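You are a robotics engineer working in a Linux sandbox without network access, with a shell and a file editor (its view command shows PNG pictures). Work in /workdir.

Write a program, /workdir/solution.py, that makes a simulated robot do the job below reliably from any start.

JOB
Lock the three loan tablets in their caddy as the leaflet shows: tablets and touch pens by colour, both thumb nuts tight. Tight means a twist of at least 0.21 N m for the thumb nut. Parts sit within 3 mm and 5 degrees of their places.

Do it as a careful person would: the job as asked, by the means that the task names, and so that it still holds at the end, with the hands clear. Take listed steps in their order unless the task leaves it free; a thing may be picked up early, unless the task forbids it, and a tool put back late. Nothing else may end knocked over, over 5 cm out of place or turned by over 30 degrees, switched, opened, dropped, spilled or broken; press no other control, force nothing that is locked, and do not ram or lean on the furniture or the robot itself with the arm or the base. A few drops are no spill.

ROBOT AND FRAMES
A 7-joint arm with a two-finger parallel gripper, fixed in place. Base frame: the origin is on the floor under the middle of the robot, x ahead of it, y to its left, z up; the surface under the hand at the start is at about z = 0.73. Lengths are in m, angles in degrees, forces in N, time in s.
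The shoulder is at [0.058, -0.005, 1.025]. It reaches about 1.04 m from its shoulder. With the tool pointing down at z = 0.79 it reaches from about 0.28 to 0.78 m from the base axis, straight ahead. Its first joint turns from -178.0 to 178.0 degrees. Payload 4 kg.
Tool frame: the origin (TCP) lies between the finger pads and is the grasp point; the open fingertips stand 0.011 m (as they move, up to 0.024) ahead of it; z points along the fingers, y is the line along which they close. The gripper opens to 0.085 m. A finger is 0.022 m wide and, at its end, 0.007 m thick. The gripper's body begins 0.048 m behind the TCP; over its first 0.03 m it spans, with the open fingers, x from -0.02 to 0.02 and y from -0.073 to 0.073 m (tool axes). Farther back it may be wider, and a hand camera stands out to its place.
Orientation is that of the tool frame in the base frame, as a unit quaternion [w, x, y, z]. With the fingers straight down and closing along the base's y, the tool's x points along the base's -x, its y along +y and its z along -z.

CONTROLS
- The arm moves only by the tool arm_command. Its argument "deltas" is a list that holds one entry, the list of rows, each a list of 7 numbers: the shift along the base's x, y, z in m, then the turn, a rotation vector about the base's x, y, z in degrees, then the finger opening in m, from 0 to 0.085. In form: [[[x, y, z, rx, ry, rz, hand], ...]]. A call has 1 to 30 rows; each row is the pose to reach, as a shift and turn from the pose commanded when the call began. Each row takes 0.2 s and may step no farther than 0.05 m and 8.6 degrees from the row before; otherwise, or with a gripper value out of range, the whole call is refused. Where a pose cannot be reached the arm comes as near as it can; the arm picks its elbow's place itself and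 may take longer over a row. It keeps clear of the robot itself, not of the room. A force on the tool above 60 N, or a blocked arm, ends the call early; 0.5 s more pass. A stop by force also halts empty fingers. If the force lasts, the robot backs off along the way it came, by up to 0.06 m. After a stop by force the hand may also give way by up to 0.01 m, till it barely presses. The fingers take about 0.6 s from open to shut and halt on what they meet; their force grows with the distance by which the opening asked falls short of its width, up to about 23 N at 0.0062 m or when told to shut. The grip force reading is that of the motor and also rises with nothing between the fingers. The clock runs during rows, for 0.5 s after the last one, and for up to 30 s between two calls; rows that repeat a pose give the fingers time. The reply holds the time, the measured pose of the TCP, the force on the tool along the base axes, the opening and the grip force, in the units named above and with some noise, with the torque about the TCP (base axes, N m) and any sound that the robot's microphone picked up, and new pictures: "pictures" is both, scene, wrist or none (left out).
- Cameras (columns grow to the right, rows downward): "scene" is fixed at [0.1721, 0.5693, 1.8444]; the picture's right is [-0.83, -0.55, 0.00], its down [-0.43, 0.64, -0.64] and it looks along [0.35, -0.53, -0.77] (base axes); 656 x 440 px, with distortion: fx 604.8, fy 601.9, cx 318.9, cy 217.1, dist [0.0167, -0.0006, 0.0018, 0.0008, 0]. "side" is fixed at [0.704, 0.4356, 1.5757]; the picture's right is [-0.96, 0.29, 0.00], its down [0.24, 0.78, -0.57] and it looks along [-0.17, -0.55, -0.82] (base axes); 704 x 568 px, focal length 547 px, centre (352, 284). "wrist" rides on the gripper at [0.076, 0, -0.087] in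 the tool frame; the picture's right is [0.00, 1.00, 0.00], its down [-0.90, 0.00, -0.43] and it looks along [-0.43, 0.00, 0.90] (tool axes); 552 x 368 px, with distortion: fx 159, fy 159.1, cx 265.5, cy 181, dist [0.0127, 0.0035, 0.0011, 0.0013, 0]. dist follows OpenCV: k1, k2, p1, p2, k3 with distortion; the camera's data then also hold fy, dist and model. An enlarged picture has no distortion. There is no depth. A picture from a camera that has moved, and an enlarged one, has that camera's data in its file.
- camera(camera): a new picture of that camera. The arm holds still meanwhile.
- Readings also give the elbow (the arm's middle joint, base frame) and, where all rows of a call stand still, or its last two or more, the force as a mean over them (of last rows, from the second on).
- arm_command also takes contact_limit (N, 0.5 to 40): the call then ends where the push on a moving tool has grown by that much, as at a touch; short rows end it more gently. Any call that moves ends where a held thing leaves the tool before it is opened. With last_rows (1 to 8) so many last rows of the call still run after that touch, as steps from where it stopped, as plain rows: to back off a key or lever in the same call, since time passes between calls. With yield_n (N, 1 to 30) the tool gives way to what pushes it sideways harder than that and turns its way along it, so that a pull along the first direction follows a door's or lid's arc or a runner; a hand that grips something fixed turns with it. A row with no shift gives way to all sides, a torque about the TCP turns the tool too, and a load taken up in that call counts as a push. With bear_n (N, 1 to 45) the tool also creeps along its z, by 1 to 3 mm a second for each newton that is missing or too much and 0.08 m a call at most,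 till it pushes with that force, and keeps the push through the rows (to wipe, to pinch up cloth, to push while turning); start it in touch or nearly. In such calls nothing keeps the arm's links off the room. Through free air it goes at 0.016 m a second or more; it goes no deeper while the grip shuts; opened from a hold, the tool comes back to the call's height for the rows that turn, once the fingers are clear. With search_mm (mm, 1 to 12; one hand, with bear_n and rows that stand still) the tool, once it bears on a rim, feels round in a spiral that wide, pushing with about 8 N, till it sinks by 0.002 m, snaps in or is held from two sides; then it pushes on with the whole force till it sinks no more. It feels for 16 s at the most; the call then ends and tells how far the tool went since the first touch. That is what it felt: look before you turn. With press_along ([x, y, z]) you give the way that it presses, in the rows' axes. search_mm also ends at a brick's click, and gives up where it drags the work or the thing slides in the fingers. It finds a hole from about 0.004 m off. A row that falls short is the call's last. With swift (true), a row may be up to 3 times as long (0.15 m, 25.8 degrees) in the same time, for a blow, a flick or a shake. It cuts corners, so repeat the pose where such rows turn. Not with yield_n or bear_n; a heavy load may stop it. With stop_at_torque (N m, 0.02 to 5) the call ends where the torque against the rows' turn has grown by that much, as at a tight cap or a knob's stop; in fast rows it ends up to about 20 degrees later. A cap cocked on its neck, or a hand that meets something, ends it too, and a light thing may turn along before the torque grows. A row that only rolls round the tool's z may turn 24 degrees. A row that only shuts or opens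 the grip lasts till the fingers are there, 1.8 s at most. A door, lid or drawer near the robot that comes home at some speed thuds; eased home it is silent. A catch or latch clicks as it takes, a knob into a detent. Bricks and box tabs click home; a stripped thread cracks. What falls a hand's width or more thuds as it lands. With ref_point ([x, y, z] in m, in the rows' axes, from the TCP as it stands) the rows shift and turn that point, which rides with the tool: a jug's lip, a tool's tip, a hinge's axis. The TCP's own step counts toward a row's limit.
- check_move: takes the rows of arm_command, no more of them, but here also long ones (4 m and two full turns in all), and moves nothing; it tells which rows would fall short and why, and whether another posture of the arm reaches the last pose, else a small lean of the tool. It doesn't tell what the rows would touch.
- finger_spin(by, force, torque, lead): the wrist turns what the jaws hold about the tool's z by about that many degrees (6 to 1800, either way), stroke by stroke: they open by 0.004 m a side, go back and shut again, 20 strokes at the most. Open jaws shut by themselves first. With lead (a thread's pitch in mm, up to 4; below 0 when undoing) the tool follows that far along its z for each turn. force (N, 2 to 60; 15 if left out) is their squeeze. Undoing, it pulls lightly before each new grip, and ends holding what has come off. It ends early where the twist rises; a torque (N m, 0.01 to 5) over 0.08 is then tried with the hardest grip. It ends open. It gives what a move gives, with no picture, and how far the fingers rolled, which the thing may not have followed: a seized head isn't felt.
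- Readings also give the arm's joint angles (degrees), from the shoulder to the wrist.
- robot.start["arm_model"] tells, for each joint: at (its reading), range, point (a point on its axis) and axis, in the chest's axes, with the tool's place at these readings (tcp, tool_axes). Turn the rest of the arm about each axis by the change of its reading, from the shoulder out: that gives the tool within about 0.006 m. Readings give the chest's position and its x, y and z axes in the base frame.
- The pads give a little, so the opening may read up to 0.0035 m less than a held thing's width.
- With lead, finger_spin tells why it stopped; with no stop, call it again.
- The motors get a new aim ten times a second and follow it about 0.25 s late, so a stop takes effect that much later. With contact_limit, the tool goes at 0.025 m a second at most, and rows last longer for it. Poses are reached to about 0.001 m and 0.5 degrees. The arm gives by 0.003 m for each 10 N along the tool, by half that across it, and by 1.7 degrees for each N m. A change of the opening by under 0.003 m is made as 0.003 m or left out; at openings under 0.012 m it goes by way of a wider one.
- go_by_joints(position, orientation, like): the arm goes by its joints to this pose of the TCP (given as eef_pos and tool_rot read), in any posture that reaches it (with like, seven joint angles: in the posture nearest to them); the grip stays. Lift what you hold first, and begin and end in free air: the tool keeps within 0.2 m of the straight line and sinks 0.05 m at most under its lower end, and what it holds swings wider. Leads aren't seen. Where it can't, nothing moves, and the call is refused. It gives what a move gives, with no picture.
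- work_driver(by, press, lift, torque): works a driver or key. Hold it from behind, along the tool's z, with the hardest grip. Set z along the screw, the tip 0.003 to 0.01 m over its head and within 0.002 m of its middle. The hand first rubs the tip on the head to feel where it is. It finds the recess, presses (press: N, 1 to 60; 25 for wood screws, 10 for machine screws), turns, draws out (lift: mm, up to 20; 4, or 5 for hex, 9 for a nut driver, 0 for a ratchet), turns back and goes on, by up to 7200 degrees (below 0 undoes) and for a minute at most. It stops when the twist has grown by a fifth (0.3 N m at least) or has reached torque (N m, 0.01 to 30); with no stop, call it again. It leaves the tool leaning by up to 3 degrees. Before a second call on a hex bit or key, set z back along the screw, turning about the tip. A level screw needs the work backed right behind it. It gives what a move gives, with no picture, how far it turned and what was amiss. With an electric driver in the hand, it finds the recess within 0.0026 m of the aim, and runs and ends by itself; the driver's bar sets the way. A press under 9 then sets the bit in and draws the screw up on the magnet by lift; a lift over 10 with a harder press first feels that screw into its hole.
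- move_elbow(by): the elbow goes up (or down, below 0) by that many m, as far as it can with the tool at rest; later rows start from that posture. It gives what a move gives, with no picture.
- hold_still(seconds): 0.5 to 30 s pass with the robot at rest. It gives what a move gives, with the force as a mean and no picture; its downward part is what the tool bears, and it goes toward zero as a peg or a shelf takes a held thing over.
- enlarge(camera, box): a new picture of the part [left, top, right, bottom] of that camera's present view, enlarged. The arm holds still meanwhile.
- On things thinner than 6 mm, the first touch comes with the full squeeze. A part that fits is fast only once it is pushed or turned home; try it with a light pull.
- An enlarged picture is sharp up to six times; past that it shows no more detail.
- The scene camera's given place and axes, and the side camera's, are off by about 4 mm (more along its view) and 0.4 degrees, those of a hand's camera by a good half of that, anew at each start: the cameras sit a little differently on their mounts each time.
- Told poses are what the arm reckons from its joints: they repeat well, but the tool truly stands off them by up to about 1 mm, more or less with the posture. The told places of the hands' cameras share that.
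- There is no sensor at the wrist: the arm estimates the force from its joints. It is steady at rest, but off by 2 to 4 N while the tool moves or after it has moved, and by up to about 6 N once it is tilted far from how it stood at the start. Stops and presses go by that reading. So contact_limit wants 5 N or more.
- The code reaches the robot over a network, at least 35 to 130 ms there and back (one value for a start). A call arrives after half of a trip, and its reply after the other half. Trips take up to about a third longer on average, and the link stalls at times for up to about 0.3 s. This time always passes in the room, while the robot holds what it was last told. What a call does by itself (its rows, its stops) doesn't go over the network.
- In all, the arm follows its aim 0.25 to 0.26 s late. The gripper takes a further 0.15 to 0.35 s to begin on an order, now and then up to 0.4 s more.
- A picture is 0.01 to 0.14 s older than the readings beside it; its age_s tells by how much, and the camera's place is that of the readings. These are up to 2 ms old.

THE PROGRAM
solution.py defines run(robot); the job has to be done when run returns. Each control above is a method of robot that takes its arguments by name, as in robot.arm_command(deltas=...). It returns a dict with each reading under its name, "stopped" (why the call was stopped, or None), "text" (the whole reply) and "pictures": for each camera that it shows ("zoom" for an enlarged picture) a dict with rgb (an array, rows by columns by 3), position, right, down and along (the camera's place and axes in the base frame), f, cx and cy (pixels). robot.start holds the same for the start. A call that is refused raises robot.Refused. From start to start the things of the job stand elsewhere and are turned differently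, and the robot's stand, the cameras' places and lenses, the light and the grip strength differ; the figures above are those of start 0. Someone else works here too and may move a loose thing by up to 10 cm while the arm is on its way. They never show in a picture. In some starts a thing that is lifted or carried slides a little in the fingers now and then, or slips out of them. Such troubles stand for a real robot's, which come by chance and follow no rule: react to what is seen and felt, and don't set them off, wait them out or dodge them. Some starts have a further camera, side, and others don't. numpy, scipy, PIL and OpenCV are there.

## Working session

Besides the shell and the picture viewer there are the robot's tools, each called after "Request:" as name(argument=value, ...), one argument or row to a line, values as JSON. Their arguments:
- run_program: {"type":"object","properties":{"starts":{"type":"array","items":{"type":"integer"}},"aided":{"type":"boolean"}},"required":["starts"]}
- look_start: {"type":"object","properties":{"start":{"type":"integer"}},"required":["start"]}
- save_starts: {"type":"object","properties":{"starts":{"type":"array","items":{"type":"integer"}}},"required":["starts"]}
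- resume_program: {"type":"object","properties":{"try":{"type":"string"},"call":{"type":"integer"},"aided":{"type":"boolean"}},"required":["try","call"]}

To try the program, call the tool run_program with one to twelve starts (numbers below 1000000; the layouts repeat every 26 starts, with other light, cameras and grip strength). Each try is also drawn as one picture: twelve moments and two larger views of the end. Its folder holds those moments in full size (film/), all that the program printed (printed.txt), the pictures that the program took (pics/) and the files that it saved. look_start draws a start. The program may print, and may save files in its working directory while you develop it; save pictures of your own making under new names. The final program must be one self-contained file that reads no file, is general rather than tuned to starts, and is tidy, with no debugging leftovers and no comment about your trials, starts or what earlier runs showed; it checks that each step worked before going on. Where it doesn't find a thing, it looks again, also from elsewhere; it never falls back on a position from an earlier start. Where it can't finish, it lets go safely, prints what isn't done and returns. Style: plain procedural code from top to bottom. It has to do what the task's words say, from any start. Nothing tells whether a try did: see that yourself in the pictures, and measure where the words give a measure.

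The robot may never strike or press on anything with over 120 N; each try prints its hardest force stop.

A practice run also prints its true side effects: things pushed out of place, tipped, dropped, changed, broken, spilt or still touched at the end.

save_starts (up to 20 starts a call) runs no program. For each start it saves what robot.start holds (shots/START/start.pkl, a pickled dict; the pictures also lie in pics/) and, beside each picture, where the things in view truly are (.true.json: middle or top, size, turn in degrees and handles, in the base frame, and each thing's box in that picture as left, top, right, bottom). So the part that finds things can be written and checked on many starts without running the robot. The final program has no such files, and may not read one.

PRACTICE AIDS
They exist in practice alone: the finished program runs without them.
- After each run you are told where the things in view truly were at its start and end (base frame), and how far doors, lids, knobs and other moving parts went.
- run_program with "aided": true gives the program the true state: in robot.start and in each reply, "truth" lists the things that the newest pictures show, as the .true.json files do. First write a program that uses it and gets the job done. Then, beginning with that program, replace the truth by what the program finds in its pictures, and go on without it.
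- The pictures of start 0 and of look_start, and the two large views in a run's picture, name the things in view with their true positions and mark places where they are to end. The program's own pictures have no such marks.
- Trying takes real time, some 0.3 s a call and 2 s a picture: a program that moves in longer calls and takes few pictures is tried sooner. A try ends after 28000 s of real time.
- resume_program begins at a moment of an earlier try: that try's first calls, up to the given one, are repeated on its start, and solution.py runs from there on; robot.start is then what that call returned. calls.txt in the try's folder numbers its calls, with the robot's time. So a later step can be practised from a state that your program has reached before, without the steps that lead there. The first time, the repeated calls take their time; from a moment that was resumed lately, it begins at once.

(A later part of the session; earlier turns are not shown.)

```bash
cd /workdir && ls && wc -l src/*.py dev.py solution.py && cat src/h_run.py
```

```text
__pycache__
build.sh
col.py
dev.py
e1.py
e2.py
e3.py
ed1.py
geo1.py
geo2.py
geo3.py
geo4.py
lay.py
lg.sh
lib0.py
lv.py
mk.sh
off.py
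pics
rs.py
runs
shots
solution.py
src
src_024
start0
stn.py
stn2.py
stn_boxes.txt
stop1.py
stop2.py
sub.py
t1.py
t10.py
t11.py
t2.py
t3.py
t4.py
t5.py
t6.py
t7.py
t8.py
t9.py
tb.py
tile.py
tl.py
tplan.py
tri.py
ts.py
x.py
x005.npy
x009.npy
   136 src/a_head.py
    78 src/b_solids.py
   220 src/c_vision.py
    84 src/d_models.py
   161 src/e_motion.py
   237 src/f_find.py
   318 src/g_steps.py
   125 src/h_run.py
   114 dev.py
  1473 solution.py
  2946 total
# ------------------------------------------------------------------------------------------ the job

def parts_of(kind):
    return [part for part in world.parts if part.kind is kind]


def name_of(part):
    return f"{part.colour} {part.kind.name}" if part.colour else part.kind.name


def is_done(part):
    """Whether a part sits upright in its seat, as it was last seen, and tight if it is a nut."""
    if not part.seated or part.kind is NUT:
        return part.tight
    return norm((part.pose - world.base @ part.seat)[:2, 3]) < 0.0045


def recover(part):
    """Gets the hand free and clear after a setback.  A plate or pen that is still held stays in the hand."""
    send([world.aim] * 3)
    if world.held is not None and (part.seated or not holding(part.kind)):
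        let_go()
    elif world.held is None and world.opening < part.kind.opening:
        set_fingers(part.kind.opening)
    move(raised(world.aim, max(0, min(0.05, CLEAR - apply(world.aim, body())[:, 2].min()))), 0.005)
    move(lifted(world.aim, body()), 0.02)
    if world.held is not None and part.kind.name in LOOSE_PATCHES:
        put_back(part)
    if world.held is None:
        straighten_arm()


def locate_neighbours(part):
    """Finds the other loose parts that are not known yet, so that the hand can keep clear of them."""
    for other in world.parts:
        if other.kind.name in LOOSE_PATCHES and other.pose is None and other is not part:
            with suppress(Setback):
                locate(other)


def install(part):
    """Sees to it that a part sits in its seat, whatever it takes from where the part is now."""
    trouble = None
    for _ in range(7):
        try:
            if trouble is not None:
                recover(part)
            trouble = None
            if world.held is None:
                if part.kind.name in LOOSE_PATCHES and not part.seated:
                    locate_neighbours(part)
                locate(part)
                if is_done(part):
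                    return
                grasp(part)
                if part.seated:
                    lower(seat_of(part), 0.002)
                else:
                    lift(part)
            if not part.seated:
                insert(part)
            if part.kind is NUT:
                screw_down(part)
            let_go()
        except (Setback, world.robot.Refused) as setback:
            trouble = setback
            print(f"{name_of(part)}: {setback}")
    raise Setback(f"{name_of(part)}: {trouble or 'it does not stay upright'}")


def list_parts():
    """The parts in the leaflet's order, each with its seat in the caddy's frame."""
    bar_height = POST_SHOULDER + SLEEVE.size[2]
    seats = [(DIVIDER, None, pose(0, row, -SLOT_DEPTH)) for row in DIVIDER_ROWS]
    seats += [(TABLET, colour, pose(0, row, -SLOT_DEPTH)) for colour, row in COLOUR_ROWS.items()]
    seats += [(PEN, colour, pose(PEN_HOLES, row, -SLOT_DEPTH)) for colour, row in COLOUR_ROWS.items()]
    seats += [(SLEEVE, None, pose(0, row, POST_SHOULDER)) for row in POST_ROWS]
    seats += [(BAR, None, pose(z=bar_height, yaw=90))]
    seats += [(NUT, None, pose(0, row, bar_height + BAR.size[2])) for row in POST_ROWS]
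    return [Record(kind=kind, colour=colour, seat=seat, pose=None, seated=False, tight=False) for kind, colour, seat in seats]


def begin(robot):
    picture = robot.camera(camera="wrist")["pictures"]["wrist"]
    note(robot.start)
    world.robot, world.aim, world.opening = robot, world.tool, WIDE
    world.camera_bias = (told_camera(picture) @ inv(CAMERA_MOUNT) - world.tool)[:3, 3]
    world.lens, world.picture_size = lens_of(picture), np.shape(picture["rgb"])[1::-1]
    world.eye, world.table, world.views = CAMERA_MOUNT, TABLE, []
    world.rack = world.base = world.held = world.hold = world.grip = None
    world.parts = list_parts()


def prepare():
    """Finds the base and the rack and how the hand camera sits."""
    for attempt in range(3):
        try:
            straighten_arm()
            find_base()
            calibrate()
            return find_rack()
        except (Setback, world.robot.Refused) as setback:
            if attempt == 2:
                raise
            print(f"Looking again, as {setback}")


def run(robot):
    begin(robot)
    try:
        prepare()
        upright = parts_of(DIVIDER) + parts_of(TABLET) + parts_of(PEN)
        for part in upright:
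            install(part)
        for part in parts_of(TABLET):
            install(part)
        for part in world.parts[len(upright):]:
            install(part)
        for part in parts_of(PEN):
            install(part)
        print("Done: the tablets are locked in their caddy.")
    except (Setback, robot.Refused) as setback:
        print("Not done:", setback)
```

```bash
cd /workdir && cat src/g_steps.py
```

```text
# ---------------------------------------------------------------------------------- choosing a grip

def grip_poses(kind, tilt, depth, offset, lean):
    """The tool in a part's frame as it takes the part, and once the part has lined up with the pads."""
    sine = np.sin(np.radians(tilt))
    anchor = -0.012 * sine          # the point of the fingertip's edge that is over the offset
    height = kind.size[2] - depth + PAD * abs(sine) + anchor * sine + kind.opening / 2 * abs(np.sin(np.radians(lean)))
    return [pose(offset, 0, height) @ tool_down(0, tilt, roll) @ pose(-anchor, 0, -FINGERTIP) for roll in (lean, 0)]


def ease(kind, frame, hold, rise, solids):
    """Rates a grip on a part that is to rise straight up from a pose.

    The rating is the room round the gripper in mm, up to 4, less a little for an awkward arm."""
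    low, high = frame @ hold, raised(frame @ hold, rise)
    joints = posture(low)
    if joints is None or posture(high) is None:
        return -np.inf
    top = lifted(high, body(kind, hold))
    lean = norm(turn_between(high, top))
    if posture(top) is None:
        return -np.inf
    tools = [low] + [blend(high, top, share) for share in (0.15, 0.3, 0.5) if lean > 1]
    room_left = clearance(np.vstack([apply(tool, gripper_points(kind.opening)) for tool in tools]), solids)
    return 1000 * min(room_left, 0.004) - (joints[6] / 170) ** 2 - max(0, 20 - joints[5]) / 50 - lean / 30


def near(solids, frame):
    return [solid for solid in solids if clearance(raised(frame, 0.05)[None, :3, 3], [solid]) < 0.22]


def ease_in_caddy(part, turn, hold, solids):
    sweep = (0, -30, -60) if part.kind is NUT else (0,)
    return min(ease(part.kind, world.base @ part.seat @ pose(yaw=turn + more), hold, part.kind.entry + 0.012, solids) for more in sweep)


def choose_grip(part):
    """The grip that has most room both where the part stands and in the caddy."""
    kind = part.kind
    at_start, at_seat = (near(surroundings(part), frame) for frame in (part.pose, world.base @ part.seat))

    def cost(choice):
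        tilt, depth, offset, lean = choice
        return 0.015 * abs(tilt) + 3 * (1 - depth / kind.depths[0]) ** 2 + 60 * (kind.depths[0] - depth) + 35 * abs(offset) + 0.05 * abs(lean)

    best = Record(rating=-np.inf, ease=-np.inf)
    for choice in sorted(product((0, 8, -8, 16, -16, 24, 32, 40), kind.depths, kind.offsets, kind.leans), key=cost):
        if best.rating > 4 - cost(choice):
            break
        taking, hold = grip_poses(kind, *choice)
        starts = {turn: ease(kind, part.pose @ pose(yaw=turn), taking, DRAW_OUT, at_start) for turn in kind.turns}
        if max(starts.values()) - cost(choice) <= best.rating:
            continue
        seats = {turn: ease_in_caddy(part, turn, hold, at_seat) for turn in kind.turns}
        if kind is TABLET or part.seated:
            start = seat = max(kind.turns, key=lambda turn: min(starts[turn], seats[turn]))
        else:
            start, seat = max(starts, key=starts.get), max(seats, key=seats.get)
        least = min(starts[start], seats[seat])
        if least - cost(choice) > best.rating:
            best = Record(rating=least - cost(choice), ease=least, choice=choice, start=start, seat=seat, taking=taking, hold=hold)
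    if best.ease < 0.1:
        raise Setback("there is no room or reach to grip it")
    return best


# ------------------------------------------------------------------------------ taking and fitting

def holding(kind):
    return abs(world.gap - kind.size[1]) < 0.003


def carry_to(frame):
    """The pose of the tool that puts the held part into a pose."""
    return frame @ world.hold


def height_over(frame):
    """How far the held part is above a pose."""
    return world.tool[2, 3] - carry_to(frame)[2, 3]


def seat_of(part):
    """The pose that the held part is to have in the caddy."""
    return world.base @ part.seat @ pose(yaw=world.grip.seat)


def close_on(frame, tool):
    """Shuts the fingers on a part, and notes by how much the tool has missed its pose in the part's frame."""
    world.hold = shifted(world.grip.hold, (inv(frame) @ world.tool - tool)[:3, 3] * [1, 0, 1])
    set_fingers(0.0)


def grasp(part):
    """Grips a part after a last look between the fingers."""
    kind, grip = part.kind, choose_grip(part)
    rise = grip.choice[1] + 0.014
    world.opening, world.grip = kind.opening, grip
    travel(raised(part.pose @ pose(yaw=grip.start) @ grip.taking, rise))
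    view = take_view(top_of(kind, part.pose))
    found = fit_part(view, part, part.pose, blockers(view, part), 0.003, 0 if kind is DIVIDER else 0.004)
    if found.share > 0.55:
        part.pose = found.pose
    elif found.share < 0.3 and not part.seated:
        raise Setback("it is no longer where it was")
    frame = part.pose @ pose(yaw=grip.start)
    move(raised(frame @ grip.taking, rise - 0.008), 0.005)
    move(frame @ grip.taking, 0.004, contact_limit=8)
    close_on(frame, grip.taking)
    if world.gap < kind.size[1] - 0.003:
        raise Setback("the fingers shut on nothing")
    world.held = part


def lift(part):
    move(raised(part.pose @ pose(yaw=world.grip.start) @ world.grip.taking, DRAW_OUT), 0.005)
    if not holding(part.kind):
        raise Setback("it does not lie flat between the fingers")
    move(lifted(world.aim, body()), 0.02)


def let_go():
    """Opens the fingers a little and draws them straight up."""
    kind, world.held = world.held.kind, None
    set_fingers(kind.opening)
    move(raised(world.aim, kind.depths[0] + 0.01), 0.01)
    move(lifted(world.aim, body()))


def push(poses, **options):
    """Takes the held part through poses until it meets something; tells whether it did."""
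    stopped = send([carry_to(frame) for frame in poses], **options)
    if not holding(world.held.kind):
        raise Setback("it has left the fingers")
    return bool(stopped)


def lower(frame, step):
    """Lowers the held part towards a pose until it meets something; how far above the pose it then is."""
    glide(arc(world.aim, carry_to(frame)), step, contact_limit=8)
    if not holding(world.held.kind):
        raise Setback("it has left the fingers")
    return height_over(frame)


def wiggle_down(start, depth, across, along=0.0):
    """Lowers the held part from a pose by some depth, wiggling it so that it finds its opening."""
    phases = np.arange(1, 31) * np.pi / 3
    swell = np.minimum(1, np.minimum(phases, phases[-1] - phases) / np.pi)
    return not push([raised(start @ pose(size * along * np.cos(phase), size * across * np.sin(phase)), -depth * phase / phases[-1])
                     for phase, size in zip(phases, swell)], contact_limit=12)


def slot_in(kind, seat):
    """Puts one corner of the held plate into its slot, draws it against the slot's end and lowers the rest.

    Tells whether the corner went in."""
    half, slope = kind.size[0] / 2, np.degrees(0.0056 / kind.size[0])

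    def cornered(depth, shift, share=1.0):
        return seat @ pose(shift - half, 0, SLOT_DEPTH - depth, pitch=-share * slope) @ pose(half)

    stations = [cornered(0.0035, 0.002), cornered(0.0035, -0.0022), cornered(0.011, -0.0018), cornered(0.013, 0, 0)]
    move(carry_to(cornered(-0.016, 0.002)), 0.004)
    if lower(cornered(-0.002, 0.002), 0.002) > 0.002 or not wiggle_down(cornered(-0.002, 0.002), 0.0055, 0.002):
        return False
    if not push([blend(start, end, share) for start, end in zip(stations, stations[1:]) for share in np.linspace(0, 1, 8)[1:]], contact_limit=12):
        lower(seat, 0.002)
    return True


def square_up(part):
    """Stands the held plate on the caddy beside its slot and grips it anew."""
    seat = seat_of(part)
    stand = raised(shifted(seat, world.base[:3, 1] * (0.009 if part.seat[1, 3] <= 0 else -0.009)), SLOT_DEPTH)
    move(carry_to(raised(seat, SLOT_DEPTH + 0.022)), 0.004)
    move(carry_to(raised(stand, 0.022)), 0.004)
    lower(stand, 0.002)
    stand = stand @ pose((inv(stand) @ world.tool @ inv(world.hold))[0, 3])
    set_fingers(part.kind.opening)
    move(stand @ world.grip.hold, 0.003)
    close_on(stand, world.grip.hold)
    if not holding(part.kind):
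        raise Setback("it has left the fingers")
    move(raised(world.aim, 0.016), 0.004)


def insert_plate(part):
    """Slots a plate in.  The way in which it fails to go in tells to which side it sits in the fingers."""
    for attempt in range(6):
        entered = slot_in(part.kind, seat_of(part))
        if height_over(seat_of(part)) < part.kind.slack:
            return
        square_up(part)
        if attempt > 0:
            world.hold = shifted(world.hold, [-0.0022 if entered else 0.0022, 0, 0])
        if not track_base(0.0015):
            break
    raise Setback("it does not go into its slot")


def work_down(frame, entry):
    """Lowers the held part into a pose, wiggling it into its opening and past any ledge on the way."""
    move(carry_to(raised(frame, entry + 0.016)), 0.004)
    left = entry + 0.002 + lower(raised(frame, entry + 0.002), 0.002)
    for _ in range(3):
        if left > 0.001 and wiggle_down(raised(frame, left), min(0.006, left), 0.0015, 0.0015):
            left = lower(frame, 0.003)
        else:
            break
    return height_over(frame)


def insert_peg(part):
    """Lowers a pen into its hole or a part over its post, trying along the pads where it lands on the rim."""
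    kind = part.kind
    bottom = THREAD if kind is NUT else 0
    for shift in (0, 0.002, -0.002, 0.004, -0.004, 0.006, -0.006, 0.008, -0.008)[:9 if kind is PEN else 3]:
        if work_down(seat_of(part) @ pose(shift, 0, bottom), kind.entry - bottom) < kind.slack:
            return
    raise Setback("it does not go in")


def insert(part):
    """Brings the held part over its place and lowers it in."""
    for _ in range(2):
        travel(carry_to(raised(seat_of(part), part.kind.entry + 0.018)))
        if track_base(0.0015):
            break
        find_base()
        if ease_in_caddy(part, world.grip.seat, world.hold, surroundings(part)) < 0.1:
            put_back(part)
            raise Setback("the base has been moved to where this grip does not do")
    (insert_plate if part.kind in (DIVIDER, TABLET) else insert_peg)(part)
    part.seated = True


def put_back(part):
    """Puts the held part down where it was taken from."""
    frame = part.pose @ pose(yaw=world.grip.start)
    travel(carry_to(raised(frame, DRAW_OUT + 0.01)))
    if part.kind.name in LOOSE_PATCHES:
        lower(frame, 0.002)
    else:
        work_down(frame, 0.026)
    let_go()


# -------------------------------------------------------------------------------- tightening a nut

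def stroke_of(part):
    """The angles between which the tool has room and reach to turn round the nut's post."""
    seat, ends = world.base @ part.seat, []
    solids = near(surroundings(part), seat)
    for way in (5, -5):
        angle = world.grip.seat
        while abs(angle - world.grip.seat) < 80 and ease(NUT, seat @ pose(yaw=angle + way), world.hold, THREAD, solids) > 0.1:
            angle += way
        ends.append(angle)
    return ends


def angle_round(seat, near_angle):
    """How the tool is turned round a post."""
    return near_angle + wrap(heading(inv(seat) @ world.aim @ inv(world.hold)) - near_angle)


def turn_round(seat, angle, height, **options):
    """Turns the tool round a post to an angle, as it goes to a height above the nut's seat."""
    start = np.array([height_over(seat), angle_round(seat, angle)])

    def path(share):
        rise, turn = start + share * ([height, angle] - start)
        return carry_to(seat @ pose(z=rise, yaw=turn))

    return glide(path, 0.03, **options)


def pads_slip(seat, start):
    """Turns the nut in small steps.  If it stays behind, the pads ride over its corners and the fingers part."""
    gaps = [world.gap]
    for step in range(6, 43, 6):
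        turn_round(seat, start - step, 0)
        gaps.append(world.gap)
    return (gaps - np.minimum.accumulate(gaps)).max() > 0.00055


def screw_down(part):
    """Turns the held nut down its post stroke by stroke.

    It is tight when it bears the twist twice running, or holds against the slipping pads of the hardest
    grip, which takes more.  The twist reads the worse the more the tool is tilted, so the limit is raised
    whenever it is reached by a nut that still has to be running free."""
    seat, (start, end) = world.base @ part.seat, stroke_of(part)
    height, limit = np.clip(height_over(seat), 0, THREAD), TIGHT + 0.4 * abs(world.hold[2, 0])
    turned, borne, slipping = 0, 0, False
    while turned < 3600:
        angle = angle_round(seat, end)
        resisted = turn_round(seat, end, max(0, height - PITCH * (angle - end) / 360), stop_at_torque=limit)
        stroke = max(20, angle - angle_round(seat, end))
        turned, height = turned + stroke, max(0, height - PITCH * stroke / 360)
        if resisted and height > 0.002:
            limit += 0.1
        else:
            borne = borne + 1 if resisted else 0
        if borne == 2 or slipping:
            part.tight = True
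            return
        set_fingers(NUT.opening)
        if turn_round(seat, start, height):
            raise Setback("the hand met something as it turned")
        set_fingers(0.0)
        if not holding(NUT):
            raise Setback("it is no longer on its post")
        slipping = height == 0 and not resisted and pads_slip(seat, start)
    raise Setback("it does not come tight")
```

Request:
run_program(
  starts=[1,7,10,15,18,20,22,23],
  aided=true,
)

```text
start 1: the program ran to its end; ended at 1764 s after 671 calls; force stops 0; side effects: none; picture: runs/029_start1/film.png
truly, at the start (base frame, m): caddy base middle [0.621, -0.505, 0.815], turned -97.0 degrees; loan tablet middle [0.605, -0.217, 0.803], turned -90.0 degrees; loan tablet middle [0.605, -0.185, 0.803], turned -90.0 degrees; loan tablet middle [0.605, -0.152, 0.803], turned -90.0 degrees; divider middle [0.605, -0.12, 0.776], turned -90.0 degrees; divider middle [0.605, -0.093, 0.776], turned -90.0 degrees; divider middle [0.605, -0.066, 0.776], turned -90.0 degrees; divider middle [0.605, -0.039, 0.776], turned -90.0 degrees; touch pen middle [0.63, 0.02, 0.789], turned -90.0 degrees; touch pen middle [0.67, 0.02, 0.789], turned -90.0 degrees; touch pen middle [0.71, 0.02, 0.789], turned -90.0 degrees; lock bar middle [0.6, -0.359, 0.736], turned 0.0 degrees; spacer sleeve middle [0.755, -0.121, 0.748], turned -16.0 degrees; spacer sleeve middle [0.397, -0.068, 0.748], turned 136.0 degrees; thumb nut middle [0.339, -0.388, 0.737], turned -131.0 degrees; thumb nut middle [0.519, -0.293, 0.737], turned -78.0 degrees
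truly, at the end (base frame, m): caddy base middle [0.619, -0.502, 0.815], turned -98.0 degrees; loan tablet middle [0.634, -0.505, 0.805], turned -98.0 degrees; loan tablet middle [0.629, -0.544, 0.805], turned -98.0 degrees; loan tablet middle [0.64, -0.465, 0.805], turned -98.0 degrees; divider middle [0.636, -0.485, 0.778], turned -98.0 degrees; divider middle [0.631, -0.524, 0.778], turned -98.0 degrees; divider middle [0.642, -0.445, 0.778], turned -98.0 degrees; divider middle [0.625, -0.564, 0.778], turned -98.0 degrees; touch pen middle [0.501, -0.526, 0.791], turned -128.0 degrees; touch pen middle [0.512, -0.447, 0.791], turned -113.0 degrees; touch pen middle [0.506, -0.486, 0.791], turned -98.0 degrees; lock bar middle [0.634, -0.505, 0.882], turned -98.0 degrees; spacer sleeve middle [0.646, -0.418, 0.858], turned -67.0 degrees; spacer sleeve middle [0.621, -0.592, 0.858], turned 10.0 degrees; thumb nut middle [0.645, -0.417, 0.895], turned -104.0 degrees; thumb nut middle [0.621, -0.592, 0.895], turned -156.0 degrees
Done: the tablets are locked in their caddy.

start 7: the program ran to its end; ended at 2027 s after 798 calls; force stops 0; side effects: none; picture: runs/029_start7/film.png
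truly, at the start (base frame, m): caddy base middle [0.706, 0.265, 0.815], turned -36.0 degrees; loan tablet middle [0.511, 0.486, 0.803], turned -45.0 degrees; loan tablet middle [0.488, 0.509, 0.803], turned -45.0 degrees; loan tablet middle [0.465, 0.532, 0.803], turned -45.0 degrees; divider middle [0.442, 0.555, 0.776], turned -45.0 degrees; divider middle [0.423, 0.574, 0.776], turned -45.0 degrees; divider middle [0.404, 0.593, 0.776], turned -45.0 degrees; divider middle [0.385, 0.612, 0.776], turned -45.0 degrees; touch pen middle [0.361, 0.672, 0.789], turned -45.0 degrees; touch pen middle [0.389, 0.7, 0.789], turned -45.0 degrees; touch pen middle [0.417, 0.728, 0.789], turned -45.0 degrees; lock bar middle [0.616, 0.415, 0.736], turned 38.0 degrees; spacer sleeve middle [0.377, 0.435, 0.748], turned -61.0 degrees; spacer sleeve middle [0.413, 0.388, 0.748], turned 16.0 degrees; thumb nut middle [0.535, 0.167, 0.737], turned -76.0 degrees; thumb nut middle [0.461, 0.319, 0.737], turned -165.0 degrees
truly, at the end (base frame, m): caddy base middle [0.68, 0.252, 0.815], turned -47.0 degrees; loan tablet middle [0.69, 0.262, 0.805], turned -47.0 degrees; loan tablet middle [0.718, 0.233, 0.805], turned -47.0 degrees; loan tablet middle [0.663, 0.292, 0.805], turned -47.0 degrees; divider middle [0.677, 0.276, 0.778], turned -47.0 degrees; divider middle [0.704, 0.247, 0.778], turned -47.0 degrees; divider middle [0.649, 0.306, 0.778], turned -47.0 degrees; divider middle [0.731, 0.218, 0.778], turned -47.0 degrees; touch pen middle [0.623, 0.144, 0.791], turned -58.0 degrees; touch pen middle [0.569, 0.203, 0.791], turned -79.0 degrees; touch pen middle [0.596, 0.174, 0.791], turned -78.0 degrees; lock bar middle [0.69, 0.261, 0.882], turned -47.0 degrees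; spacer sleeve middle [0.63, 0.326, 0.858], turned -97.0 degrees; spacer sleeve middle [0.749, 0.197, 0.858], turned -13.0 degrees; thumb nut middle [0.63, 0.326, 0.895], turned 138.0 degrees; thumb nut middle [0.75, 0.197, 0.895], turned 142.0 degrees
thumb nut: it is no longer on its post
Done: the tablets are locked in their caddy.

start 10: the program ran to its end; ended at 1755 s after 653 calls; force stops 0; side effects: none; picture: runs/029_start10/film.png
truly, at the start (base frame, m): caddy base middle [0.68, 0.251, 0.815], turned -66.0 degrees; loan tablet middle [0.511, 0.486, 0.803], turned -45.0 degrees; loan tablet middle [0.488, 0.509, 0.803], turned -45.0 degrees; loan tablet middle [0.465, 0.532, 0.803], turned -45.0 degrees; divider middle [0.442, 0.555, 0.776], turned -45.0 degrees; divider middle [0.423, 0.574, 0.776], turned -45.0 degrees; divider middle [0.404, 0.593, 0.776], turned -45.0 degrees; divider middle [0.385, 0.612, 0.776], turned -45.0 degrees; touch pen middle [0.361, 0.672, 0.789], turned -45.0 degrees; touch pen middle [0.389, 0.7, 0.789], turned -45.0 degrees; touch pen middle [0.417, 0.728, 0.789], turned -45.0 degrees; lock bar middle [0.585, 0.416, 0.736], turned 47.0 degrees; spacer sleeve middle [0.356, 0.399, 0.748], turned -151.0 degrees; spacer sleeve middle [0.327, 0.446, 0.748], turned 137.0 degrees; thumb nut middle [0.39, 0.244, 0.737], turned 142.0 degrees; thumb nut middle [0.513, 0.427, 0.737], turned 55.0 degrees
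truly, at the end (base frame, m): caddy base middle [0.68, 0.251, 0.815], turned -66.0 degrees; loan tablet middle [0.693, 0.256, 0.805], turned -66.0 degrees; loan tablet middle [0.709, 0.22, 0.805], turned -66.0 degrees; loan tablet middle [0.676, 0.293, 0.805], turned -66.0 degrees; divider middle [0.684, 0.275, 0.778], turned -66.0 degrees; divider middle [0.701, 0.238, 0.778], turned -66.0 degrees; divider middle [0.668, 0.311, 0.778], turned -66.0 degrees; divider middle [0.717, 0.201, 0.778], turned -66.0 degrees; touch pen middle [0.593, 0.168, 0.791], turned -81.0 degrees; touch pen middle [0.56, 0.241, 0.791], turned -80.0 degrees; touch pen middle [0.576, 0.204, 0.791], turned -66.0 degrees; lock bar middle [0.693, 0.257, 0.882], turned -66.0 degrees; spacer sleeve middle [0.728, 0.176, 0.858], turned 163.0 degrees; spacer sleeve middle [0.657, 0.337, 0.858], turned 100.0 degrees; thumb nut middle [0.657, 0.337, 0.895], turned -133.0 degrees; thumb nut middle [0.729, 0.176, 0.895], turned -47.0 degrees
divider: the arm fell short of its pose
Done: the tablets are locked in their caddy.

start 15: the program ran to its end; ended at 1787 s after 626 calls; force stops 0; side effects: none; picture: runs/029_start15/film.png
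truly, at the start (base frame, m): caddy base middle [0.525, -0.494, 0.815], turned -99.0 degrees; loan tablet middle [0.605, -0.217, 0.803], turned -90.0 degrees; loan tablet middle [0.605, -0.185, 0.803], turned -90.0 degrees; loan tablet middle [0.605, -0.152, 0.803], turned -90.0 degrees; divider middle [0.605, -0.12, 0.776], turned -90.0 degrees; divider middle [0.605, -0.093, 0.776], turned -90.0 degrees; divider middle [0.605, -0.066, 0.776], turned -90.0 degrees; divider middle [0.605, -0.039, 0.776], turned -90.0 degrees; touch pen middle [0.63, 0.02, 0.789], turned -90.0 degrees; touch pen middle [0.67, 0.02, 0.789], turned -90.0 degrees; touch pen middle [0.71, 0.02, 0.789], turned -90.0 degrees; lock bar middle [0.459, -0.325, 0.736], turned 5.0 degrees; spacer sleeve middle [0.858, 0.036, 0.748], turned -175.0 degrees; spacer sleeve middle [0.36, -0.156, 0.748], turned 80.0 degrees; thumb nut middle [0.421, -0.237, 0.737], turned -68.0 degrees; thumb nut middle [0.62, -0.312, 0.737], turned -21.0 degrees
truly, at the end (base frame, m): caddy base middle [0.525, -0.494, 0.815], turned -99.0 degrees; loan tablet middle [0.539, -0.496, 0.805], turned -99.0 degrees; loan tablet middle [0.533, -0.536, 0.805], turned -99.0 degrees; loan tablet middle [0.545, -0.456, 0.805], turned -99.0 degrees; divider middle [0.543, -0.476, 0.778], turned -99.0 degrees; divider middle [0.536, -0.515, 0.778], turned -99.0 degrees; divider middle [0.548, -0.437, 0.778], turned -99.0 degrees; divider middle [0.529, -0.555, 0.778], turned -99.0 degrees; touch pen middle [0.407, -0.515, 0.791], turned -110.0 degrees; touch pen middle [0.419, -0.436, 0.791], turned -114.0 degrees; touch pen middle [0.413, -0.476, 0.791], turned -99.0 degrees; lock bar middle [0.539, -0.496, 0.882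], turned -99.0 degrees; spacer sleeve middle [0.553, -0.409, 0.858], turned 130.0 degrees; spacer sleeve middle [0.525, -0.583, 0.858], turned -78.0 degrees; thumb nut middle [0.553, -0.409, 0.895], turned -70.0 degrees; thumb nut middle [0.525, -0.583, 0.895], turned -35.0 degrees
Done: the tablets are locked in their caddy.

start 18: the program ran to its end; ended at 291 s after 121 calls; force stops 0; side effects: none; picture: runs/029_start18/film.png
truly, at the start (base frame, m): caddy base middle [0.267, -0.657, 0.815], turned -130.0 degrees; loan tablet middle [0.487, -0.44, 0.803], turned -135.0 degrees; loan tablet middle [0.51, -0.417, 0.803], turned -135.0 degrees; loan tablet middle [0.532, -0.394, 0.803], turned -135.0 degrees; divider middle [0.555, -0.371, 0.776], turned -135.0 degrees; divider middle [0.574, -0.352, 0.776], turned -135.0 degrees; divider middle [0.594, -0.333, 0.776], turned -135.0 degrees; divider middle [0.613, -0.314, 0.776], turned -135.0 degrees; touch pen middle [0.672, -0.29, 0.789], turned -135.0 degrees; touch pen middle [0.7, -0.318, 0.789], turned -135.0 degrees; touch pen middle [0.728, -0.346, 0.789], turned -135.0 degrees; lock bar middle [0.332, -0.502, 0.736], turned -50.0 degrees; spacer sleeve middle [0.675, -0.476, 0.748], turned 174.0 degrees; spacer sleeve middle [0.768, -0.484, 0.748], turned -100.0 degrees; thumb nut middle [0.218, -0.335, 0.737], turned -102.0 degrees; thumb nut middle [0.445, -0.528, 0.737], turned -124.0 degrees
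truly, at the end (base frame, m): caddy base middle [0.267, -0.657, 0.815], turned -130.0 degrees; loan tablet middle [0.487, -0.44, 0.803], turned -135.0 degrees; loan tablet middle [0.51, -0.417, 0.803], turned -135.0 degrees; loan tablet middle [0.532, -0.394, 0.803], turned -135.0 degrees; divider middle [0.555, -0.371, 0.776], turned -135.0 degrees; divider middle [0.574, -0.352, 0.776], turned -135.0 degrees; divider middle [0.595, -0.297, 0.76], turned 46.0 degrees; divider middle [0.239, -0.711, 0.778], turned -130.0 degrees; touch pen middle [0.672, -0.29, 0.789], turned -135.0 degrees; touch pen middle [0.7, -0.318, 0.789], turned -135.0 degrees; touch pen middle [0.728, -0.346, 0.789], turned -135.0 degrees; lock bar middle [0.332, -0.502, 0.736], turned -50.0 degrees; spacer sleeve middle [0.675, -0.476, 0.748], turned 174.0 degrees; spacer sleeve middle [0.768, -0.484, 0.748], turned -100.0 degrees; thumb nut middle [0.218, -0.335, 0.737], turned -102.0 degrees; thumb nut middle [0.445, -0.528, 0.737], turned -124.0 degrees
divider: the arm was stopped on its way (stopped in row 10: the held thing left the tool; the commanded pose is now the measured one)
divider: it was not found
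divider: it was not found
divider: it was not found
divider: it was not found
divider: it was not found
divider: it was not found
Not done: divider: it was not found

start 20: the program ran to its end; ended at 1855 s after 693 calls; force stops 0; side effects: none; picture: runs/029_start20/film.png
truly, at the start (base frame, m): caddy base middle [0.61, -0.18, 0.815], turned -85.0 degrees; loan tablet middle [0.655, 0.133, 0.803], turned -90.0 degrees; loan tablet middle [0.655, 0.165, 0.803], turned -90.0 degrees; loan tablet middle [0.655, 0.198, 0.803], turned -90.0 degrees; divider middle [0.655, 0.23, 0.776], turned -90.0 degrees; divider middle [0.655, 0.257, 0.776], turned -90.0 degrees; divider middle [0.655, 0.284, 0.776], turned -90.0 degrees; divider middle [0.655, 0.311, 0.776], turned -90.0 degrees; touch pen middle [0.68, 0.37, 0.789], turned -90.0 degrees; touch pen middle [0.72, 0.37, 0.789], turned -90.0 degrees; touch pen middle [0.76, 0.37, 0.789], turned -90.0 degrees; lock bar middle [0.698, 0.0, 0.736], turned 164.0 degrees; spacer sleeve middle [0.546, 0.082, 0.748], turned -83.0 degrees; spacer sleeve middle [0.807, 0.133, 0.748], turned -124.0 degrees; thumb nut middle [0.378, -0.083, 0.737], turned -57.0 degrees; thumb nut middle [0.65, 0.074, 0.737], turned 101.0 degrees
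truly, at the end (base frame, m): caddy base middle [0.61, -0.179, 0.815], turned -85.0 degrees; loan tablet middle [0.623, -0.178, 0.805], turned -85.0 degrees; loan tablet middle [0.627, -0.218, 0.805], turned -85.0 degrees; loan tablet middle [0.619, -0.138, 0.805], turned -85.0 degrees; divider middle [0.621, -0.158, 0.778], turned -85.0 degrees; divider middle [0.625, -0.198, 0.778], turned -85.0 degrees; divider middle [0.618, -0.118, 0.778], turned -85.0 degrees; divider middle [0.629, -0.238, 0.778], turned -85.0 degrees; touch pen middle [0.5, -0.229, 0.791], turned -115.0 degrees; touch pen middle [0.492, -0.15, 0.791], turned -132.0 degrees; touch pen middle [0.496, -0.189, 0.791], turned -115.0 degrees; lock bar middle [0.623, -0.178, 0.882], turned 95.0 degrees; spacer sleeve middle [0.616, -0.09, 0.858], turned -107.0 degrees; spacer sleeve middle [0.631, -0.265, 0.858], turned -123.0 degrees; thumb nut middle [0.616, -0.091, 0.895], turned -46.0 degrees; thumb nut middle [0.632, -0.266, 0.895], turned 89.0 degrees
lock bar: the arm was stopped on its way (stopped in row 8: the held thing left the tool; the commanded pose is now the measured one)
Done: the tablets are locked in their caddy.

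start 22: the program ran to its end; ended at 1897 s after 698 calls; force stops 0; side effects: none; picture: runs/029_start22/film.png
truly, at the start (base frame, m): caddy base middle [0.591, -0.489, 0.815], turned -93.0 degrees; loan tablet middle [0.605, -0.217, 0.803], turned -90.0 degrees; loan tablet middle [0.605, -0.185, 0.803], turned -90.0 degrees; loan tablet middle [0.605, -0.152, 0.803], turned -90.0 degrees; divider middle [0.605, -0.12, 0.776], turned -90.0 degrees; divider middle [0.605, -0.093, 0.776], turned -90.0 degrees; divider middle [0.605, -0.066, 0.776], turned -90.0 degrees; divider middle [0.605, -0.039, 0.776], turned -90.0 degrees; touch pen middle [0.63, 0.02, 0.789], turned -90.0 degrees; touch pen middle [0.67, 0.02, 0.789], turned -90.0 degrees; touch pen middle [0.71, 0.02, 0.789], turned -90.0 degrees; lock bar middle [0.643, -0.349, 0.736], turned -180.0 degrees; spacer sleeve middle [0.772, -0.056, 0.748], turned -27.0 degrees; spacer sleeve middle [0.747, -0.097, 0.748], turned -163.0 degrees; thumb nut middle [0.371, -0.42, 0.737], turned 27.0 degrees; thumb nut middle [0.442, -0.324, 0.737], turned -81.0 degrees
truly, at the end (base frame, m): caddy base middle [0.592, -0.489, 0.815], turned -93.0 degrees; loan tablet middle [0.606, -0.49, 0.805], turned -93.0 degrees; loan tablet middle [0.603, -0.53, 0.805], turned -93.0 degrees; loan tablet middle [0.607, -0.45, 0.805], turned -93.0 degrees; divider middle [0.607, -0.47, 0.778], turned -93.0 degrees; divider middle [0.604, -0.51, 0.778], turned -93.0 degrees; divider middle [0.608, -0.43, 0.778], turned -93.0 degrees; divider middle [0.603, -0.549, 0.778], turned -93.0 degrees; touch pen middle [0.476, -0.524, 0.791], turned -93.0 degrees; touch pen middle [0.48, -0.443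, 0.791], turned -108.0 degrees; touch pen middle [0.478, -0.483, 0.791], turned -93.0 degrees; lock bar middle [0.605, -0.49, 0.882], turned 87.0 degrees; spacer sleeve middle [0.61, -0.402, 0.858], turned -30.0 degrees; spacer sleeve middle [0.602, -0.578, 0.858], turned 163.0 degrees; thumb nut middle [0.601, -0.578, 0.895], turned -5.0 degrees; thumb nut middle [0.61, -0.402, 0.895], turned -65.0 degrees
Done: the tablets are locked in their caddy.

start 23: the program ran to its end; ended at 1690 s after 614 calls; force stops 0; side effects: none; picture: runs/029_start23/film.png
truly, at the start (base frame, m): caddy base middle [0.54, -0.167, 0.815], turned -90.0 degrees; loan tablet middle [0.605, 0.133, 0.803], turned -90.0 degrees; loan tablet middle [0.605, 0.165, 0.803], turned -90.0 degrees; loan tablet middle [0.605, 0.198, 0.803], turned -90.0 degrees; divider middle [0.605, 0.23, 0.776], turned -90.0 degrees; divider middle [0.605, 0.257, 0.776], turned -90.0 degrees; divider middle [0.605, 0.284, 0.776], turned -90.0 degrees; divider middle [0.605, 0.311, 0.776], turned -90.0 degrees; touch pen middle [0.63, 0.37, 0.789], turned -90.0 degrees; touch pen middle [0.67, 0.37, 0.789], turned -90.0 degrees; touch pen middle [0.71, 0.37, 0.789], turned -90.0 degrees; lock bar middle [0.639, -0.002, 0.736], turned 9.0 degrees; spacer sleeve middle [0.363, 0.293, 0.748], turned -54.0 degrees; spacer sleeve middle [0.813, 0.34, 0.748], turned -77.0 degrees; thumb nut middle [0.308, 0.062, 0.737], turned 41.0 degrees; thumb nut middle [0.456, 0.069, 0.737], turned 96.0 degrees
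truly, at the end (base frame, m): caddy base middle [0.54, -0.166, 0.815], turned -91.0 degrees; loan tablet middle [0.553, -0.166, 0.805], turned -91.0 degrees; loan tablet middle [0.553, -0.206, 0.805], turned -91.0 degrees; loan tablet middle [0.554, -0.126, 0.805], turned -91.0 degrees; divider middle [0.554, -0.146, 0.778], turned -91.0 degrees; divider middle [0.553, -0.186, 0.778], turned -91.0 degrees; divider middle [0.554, -0.106, 0.778], turned -91.0 degrees; divider middle [0.553, -0.226, 0.778], turned -91.0 degrees; touch pen middle [0.426, -0.205, 0.791], turned -121.0 degrees; touch pen middle [0.426, -0.124, 0.791], turned -136.0 degrees; touch pen middle [0.426, -0.164, 0.791], turned -121.0 degrees; lock bar middle [0.554, -0.166, 0.882], turned -90.0 degrees; spacer sleeve middle [0.553, -0.254, 0.858], turned -131.0 degrees; spacer sleeve middle [0.555, -0.078, 0.858], turned -110.0 degrees; thumb nut middle [0.554, -0.078, 0.895], turned 15.0 degrees; thumb nut middle [0.553, -0.254, 0.895], turned 66.0 degrees
Done: the tablets are locked in their caddy.
```

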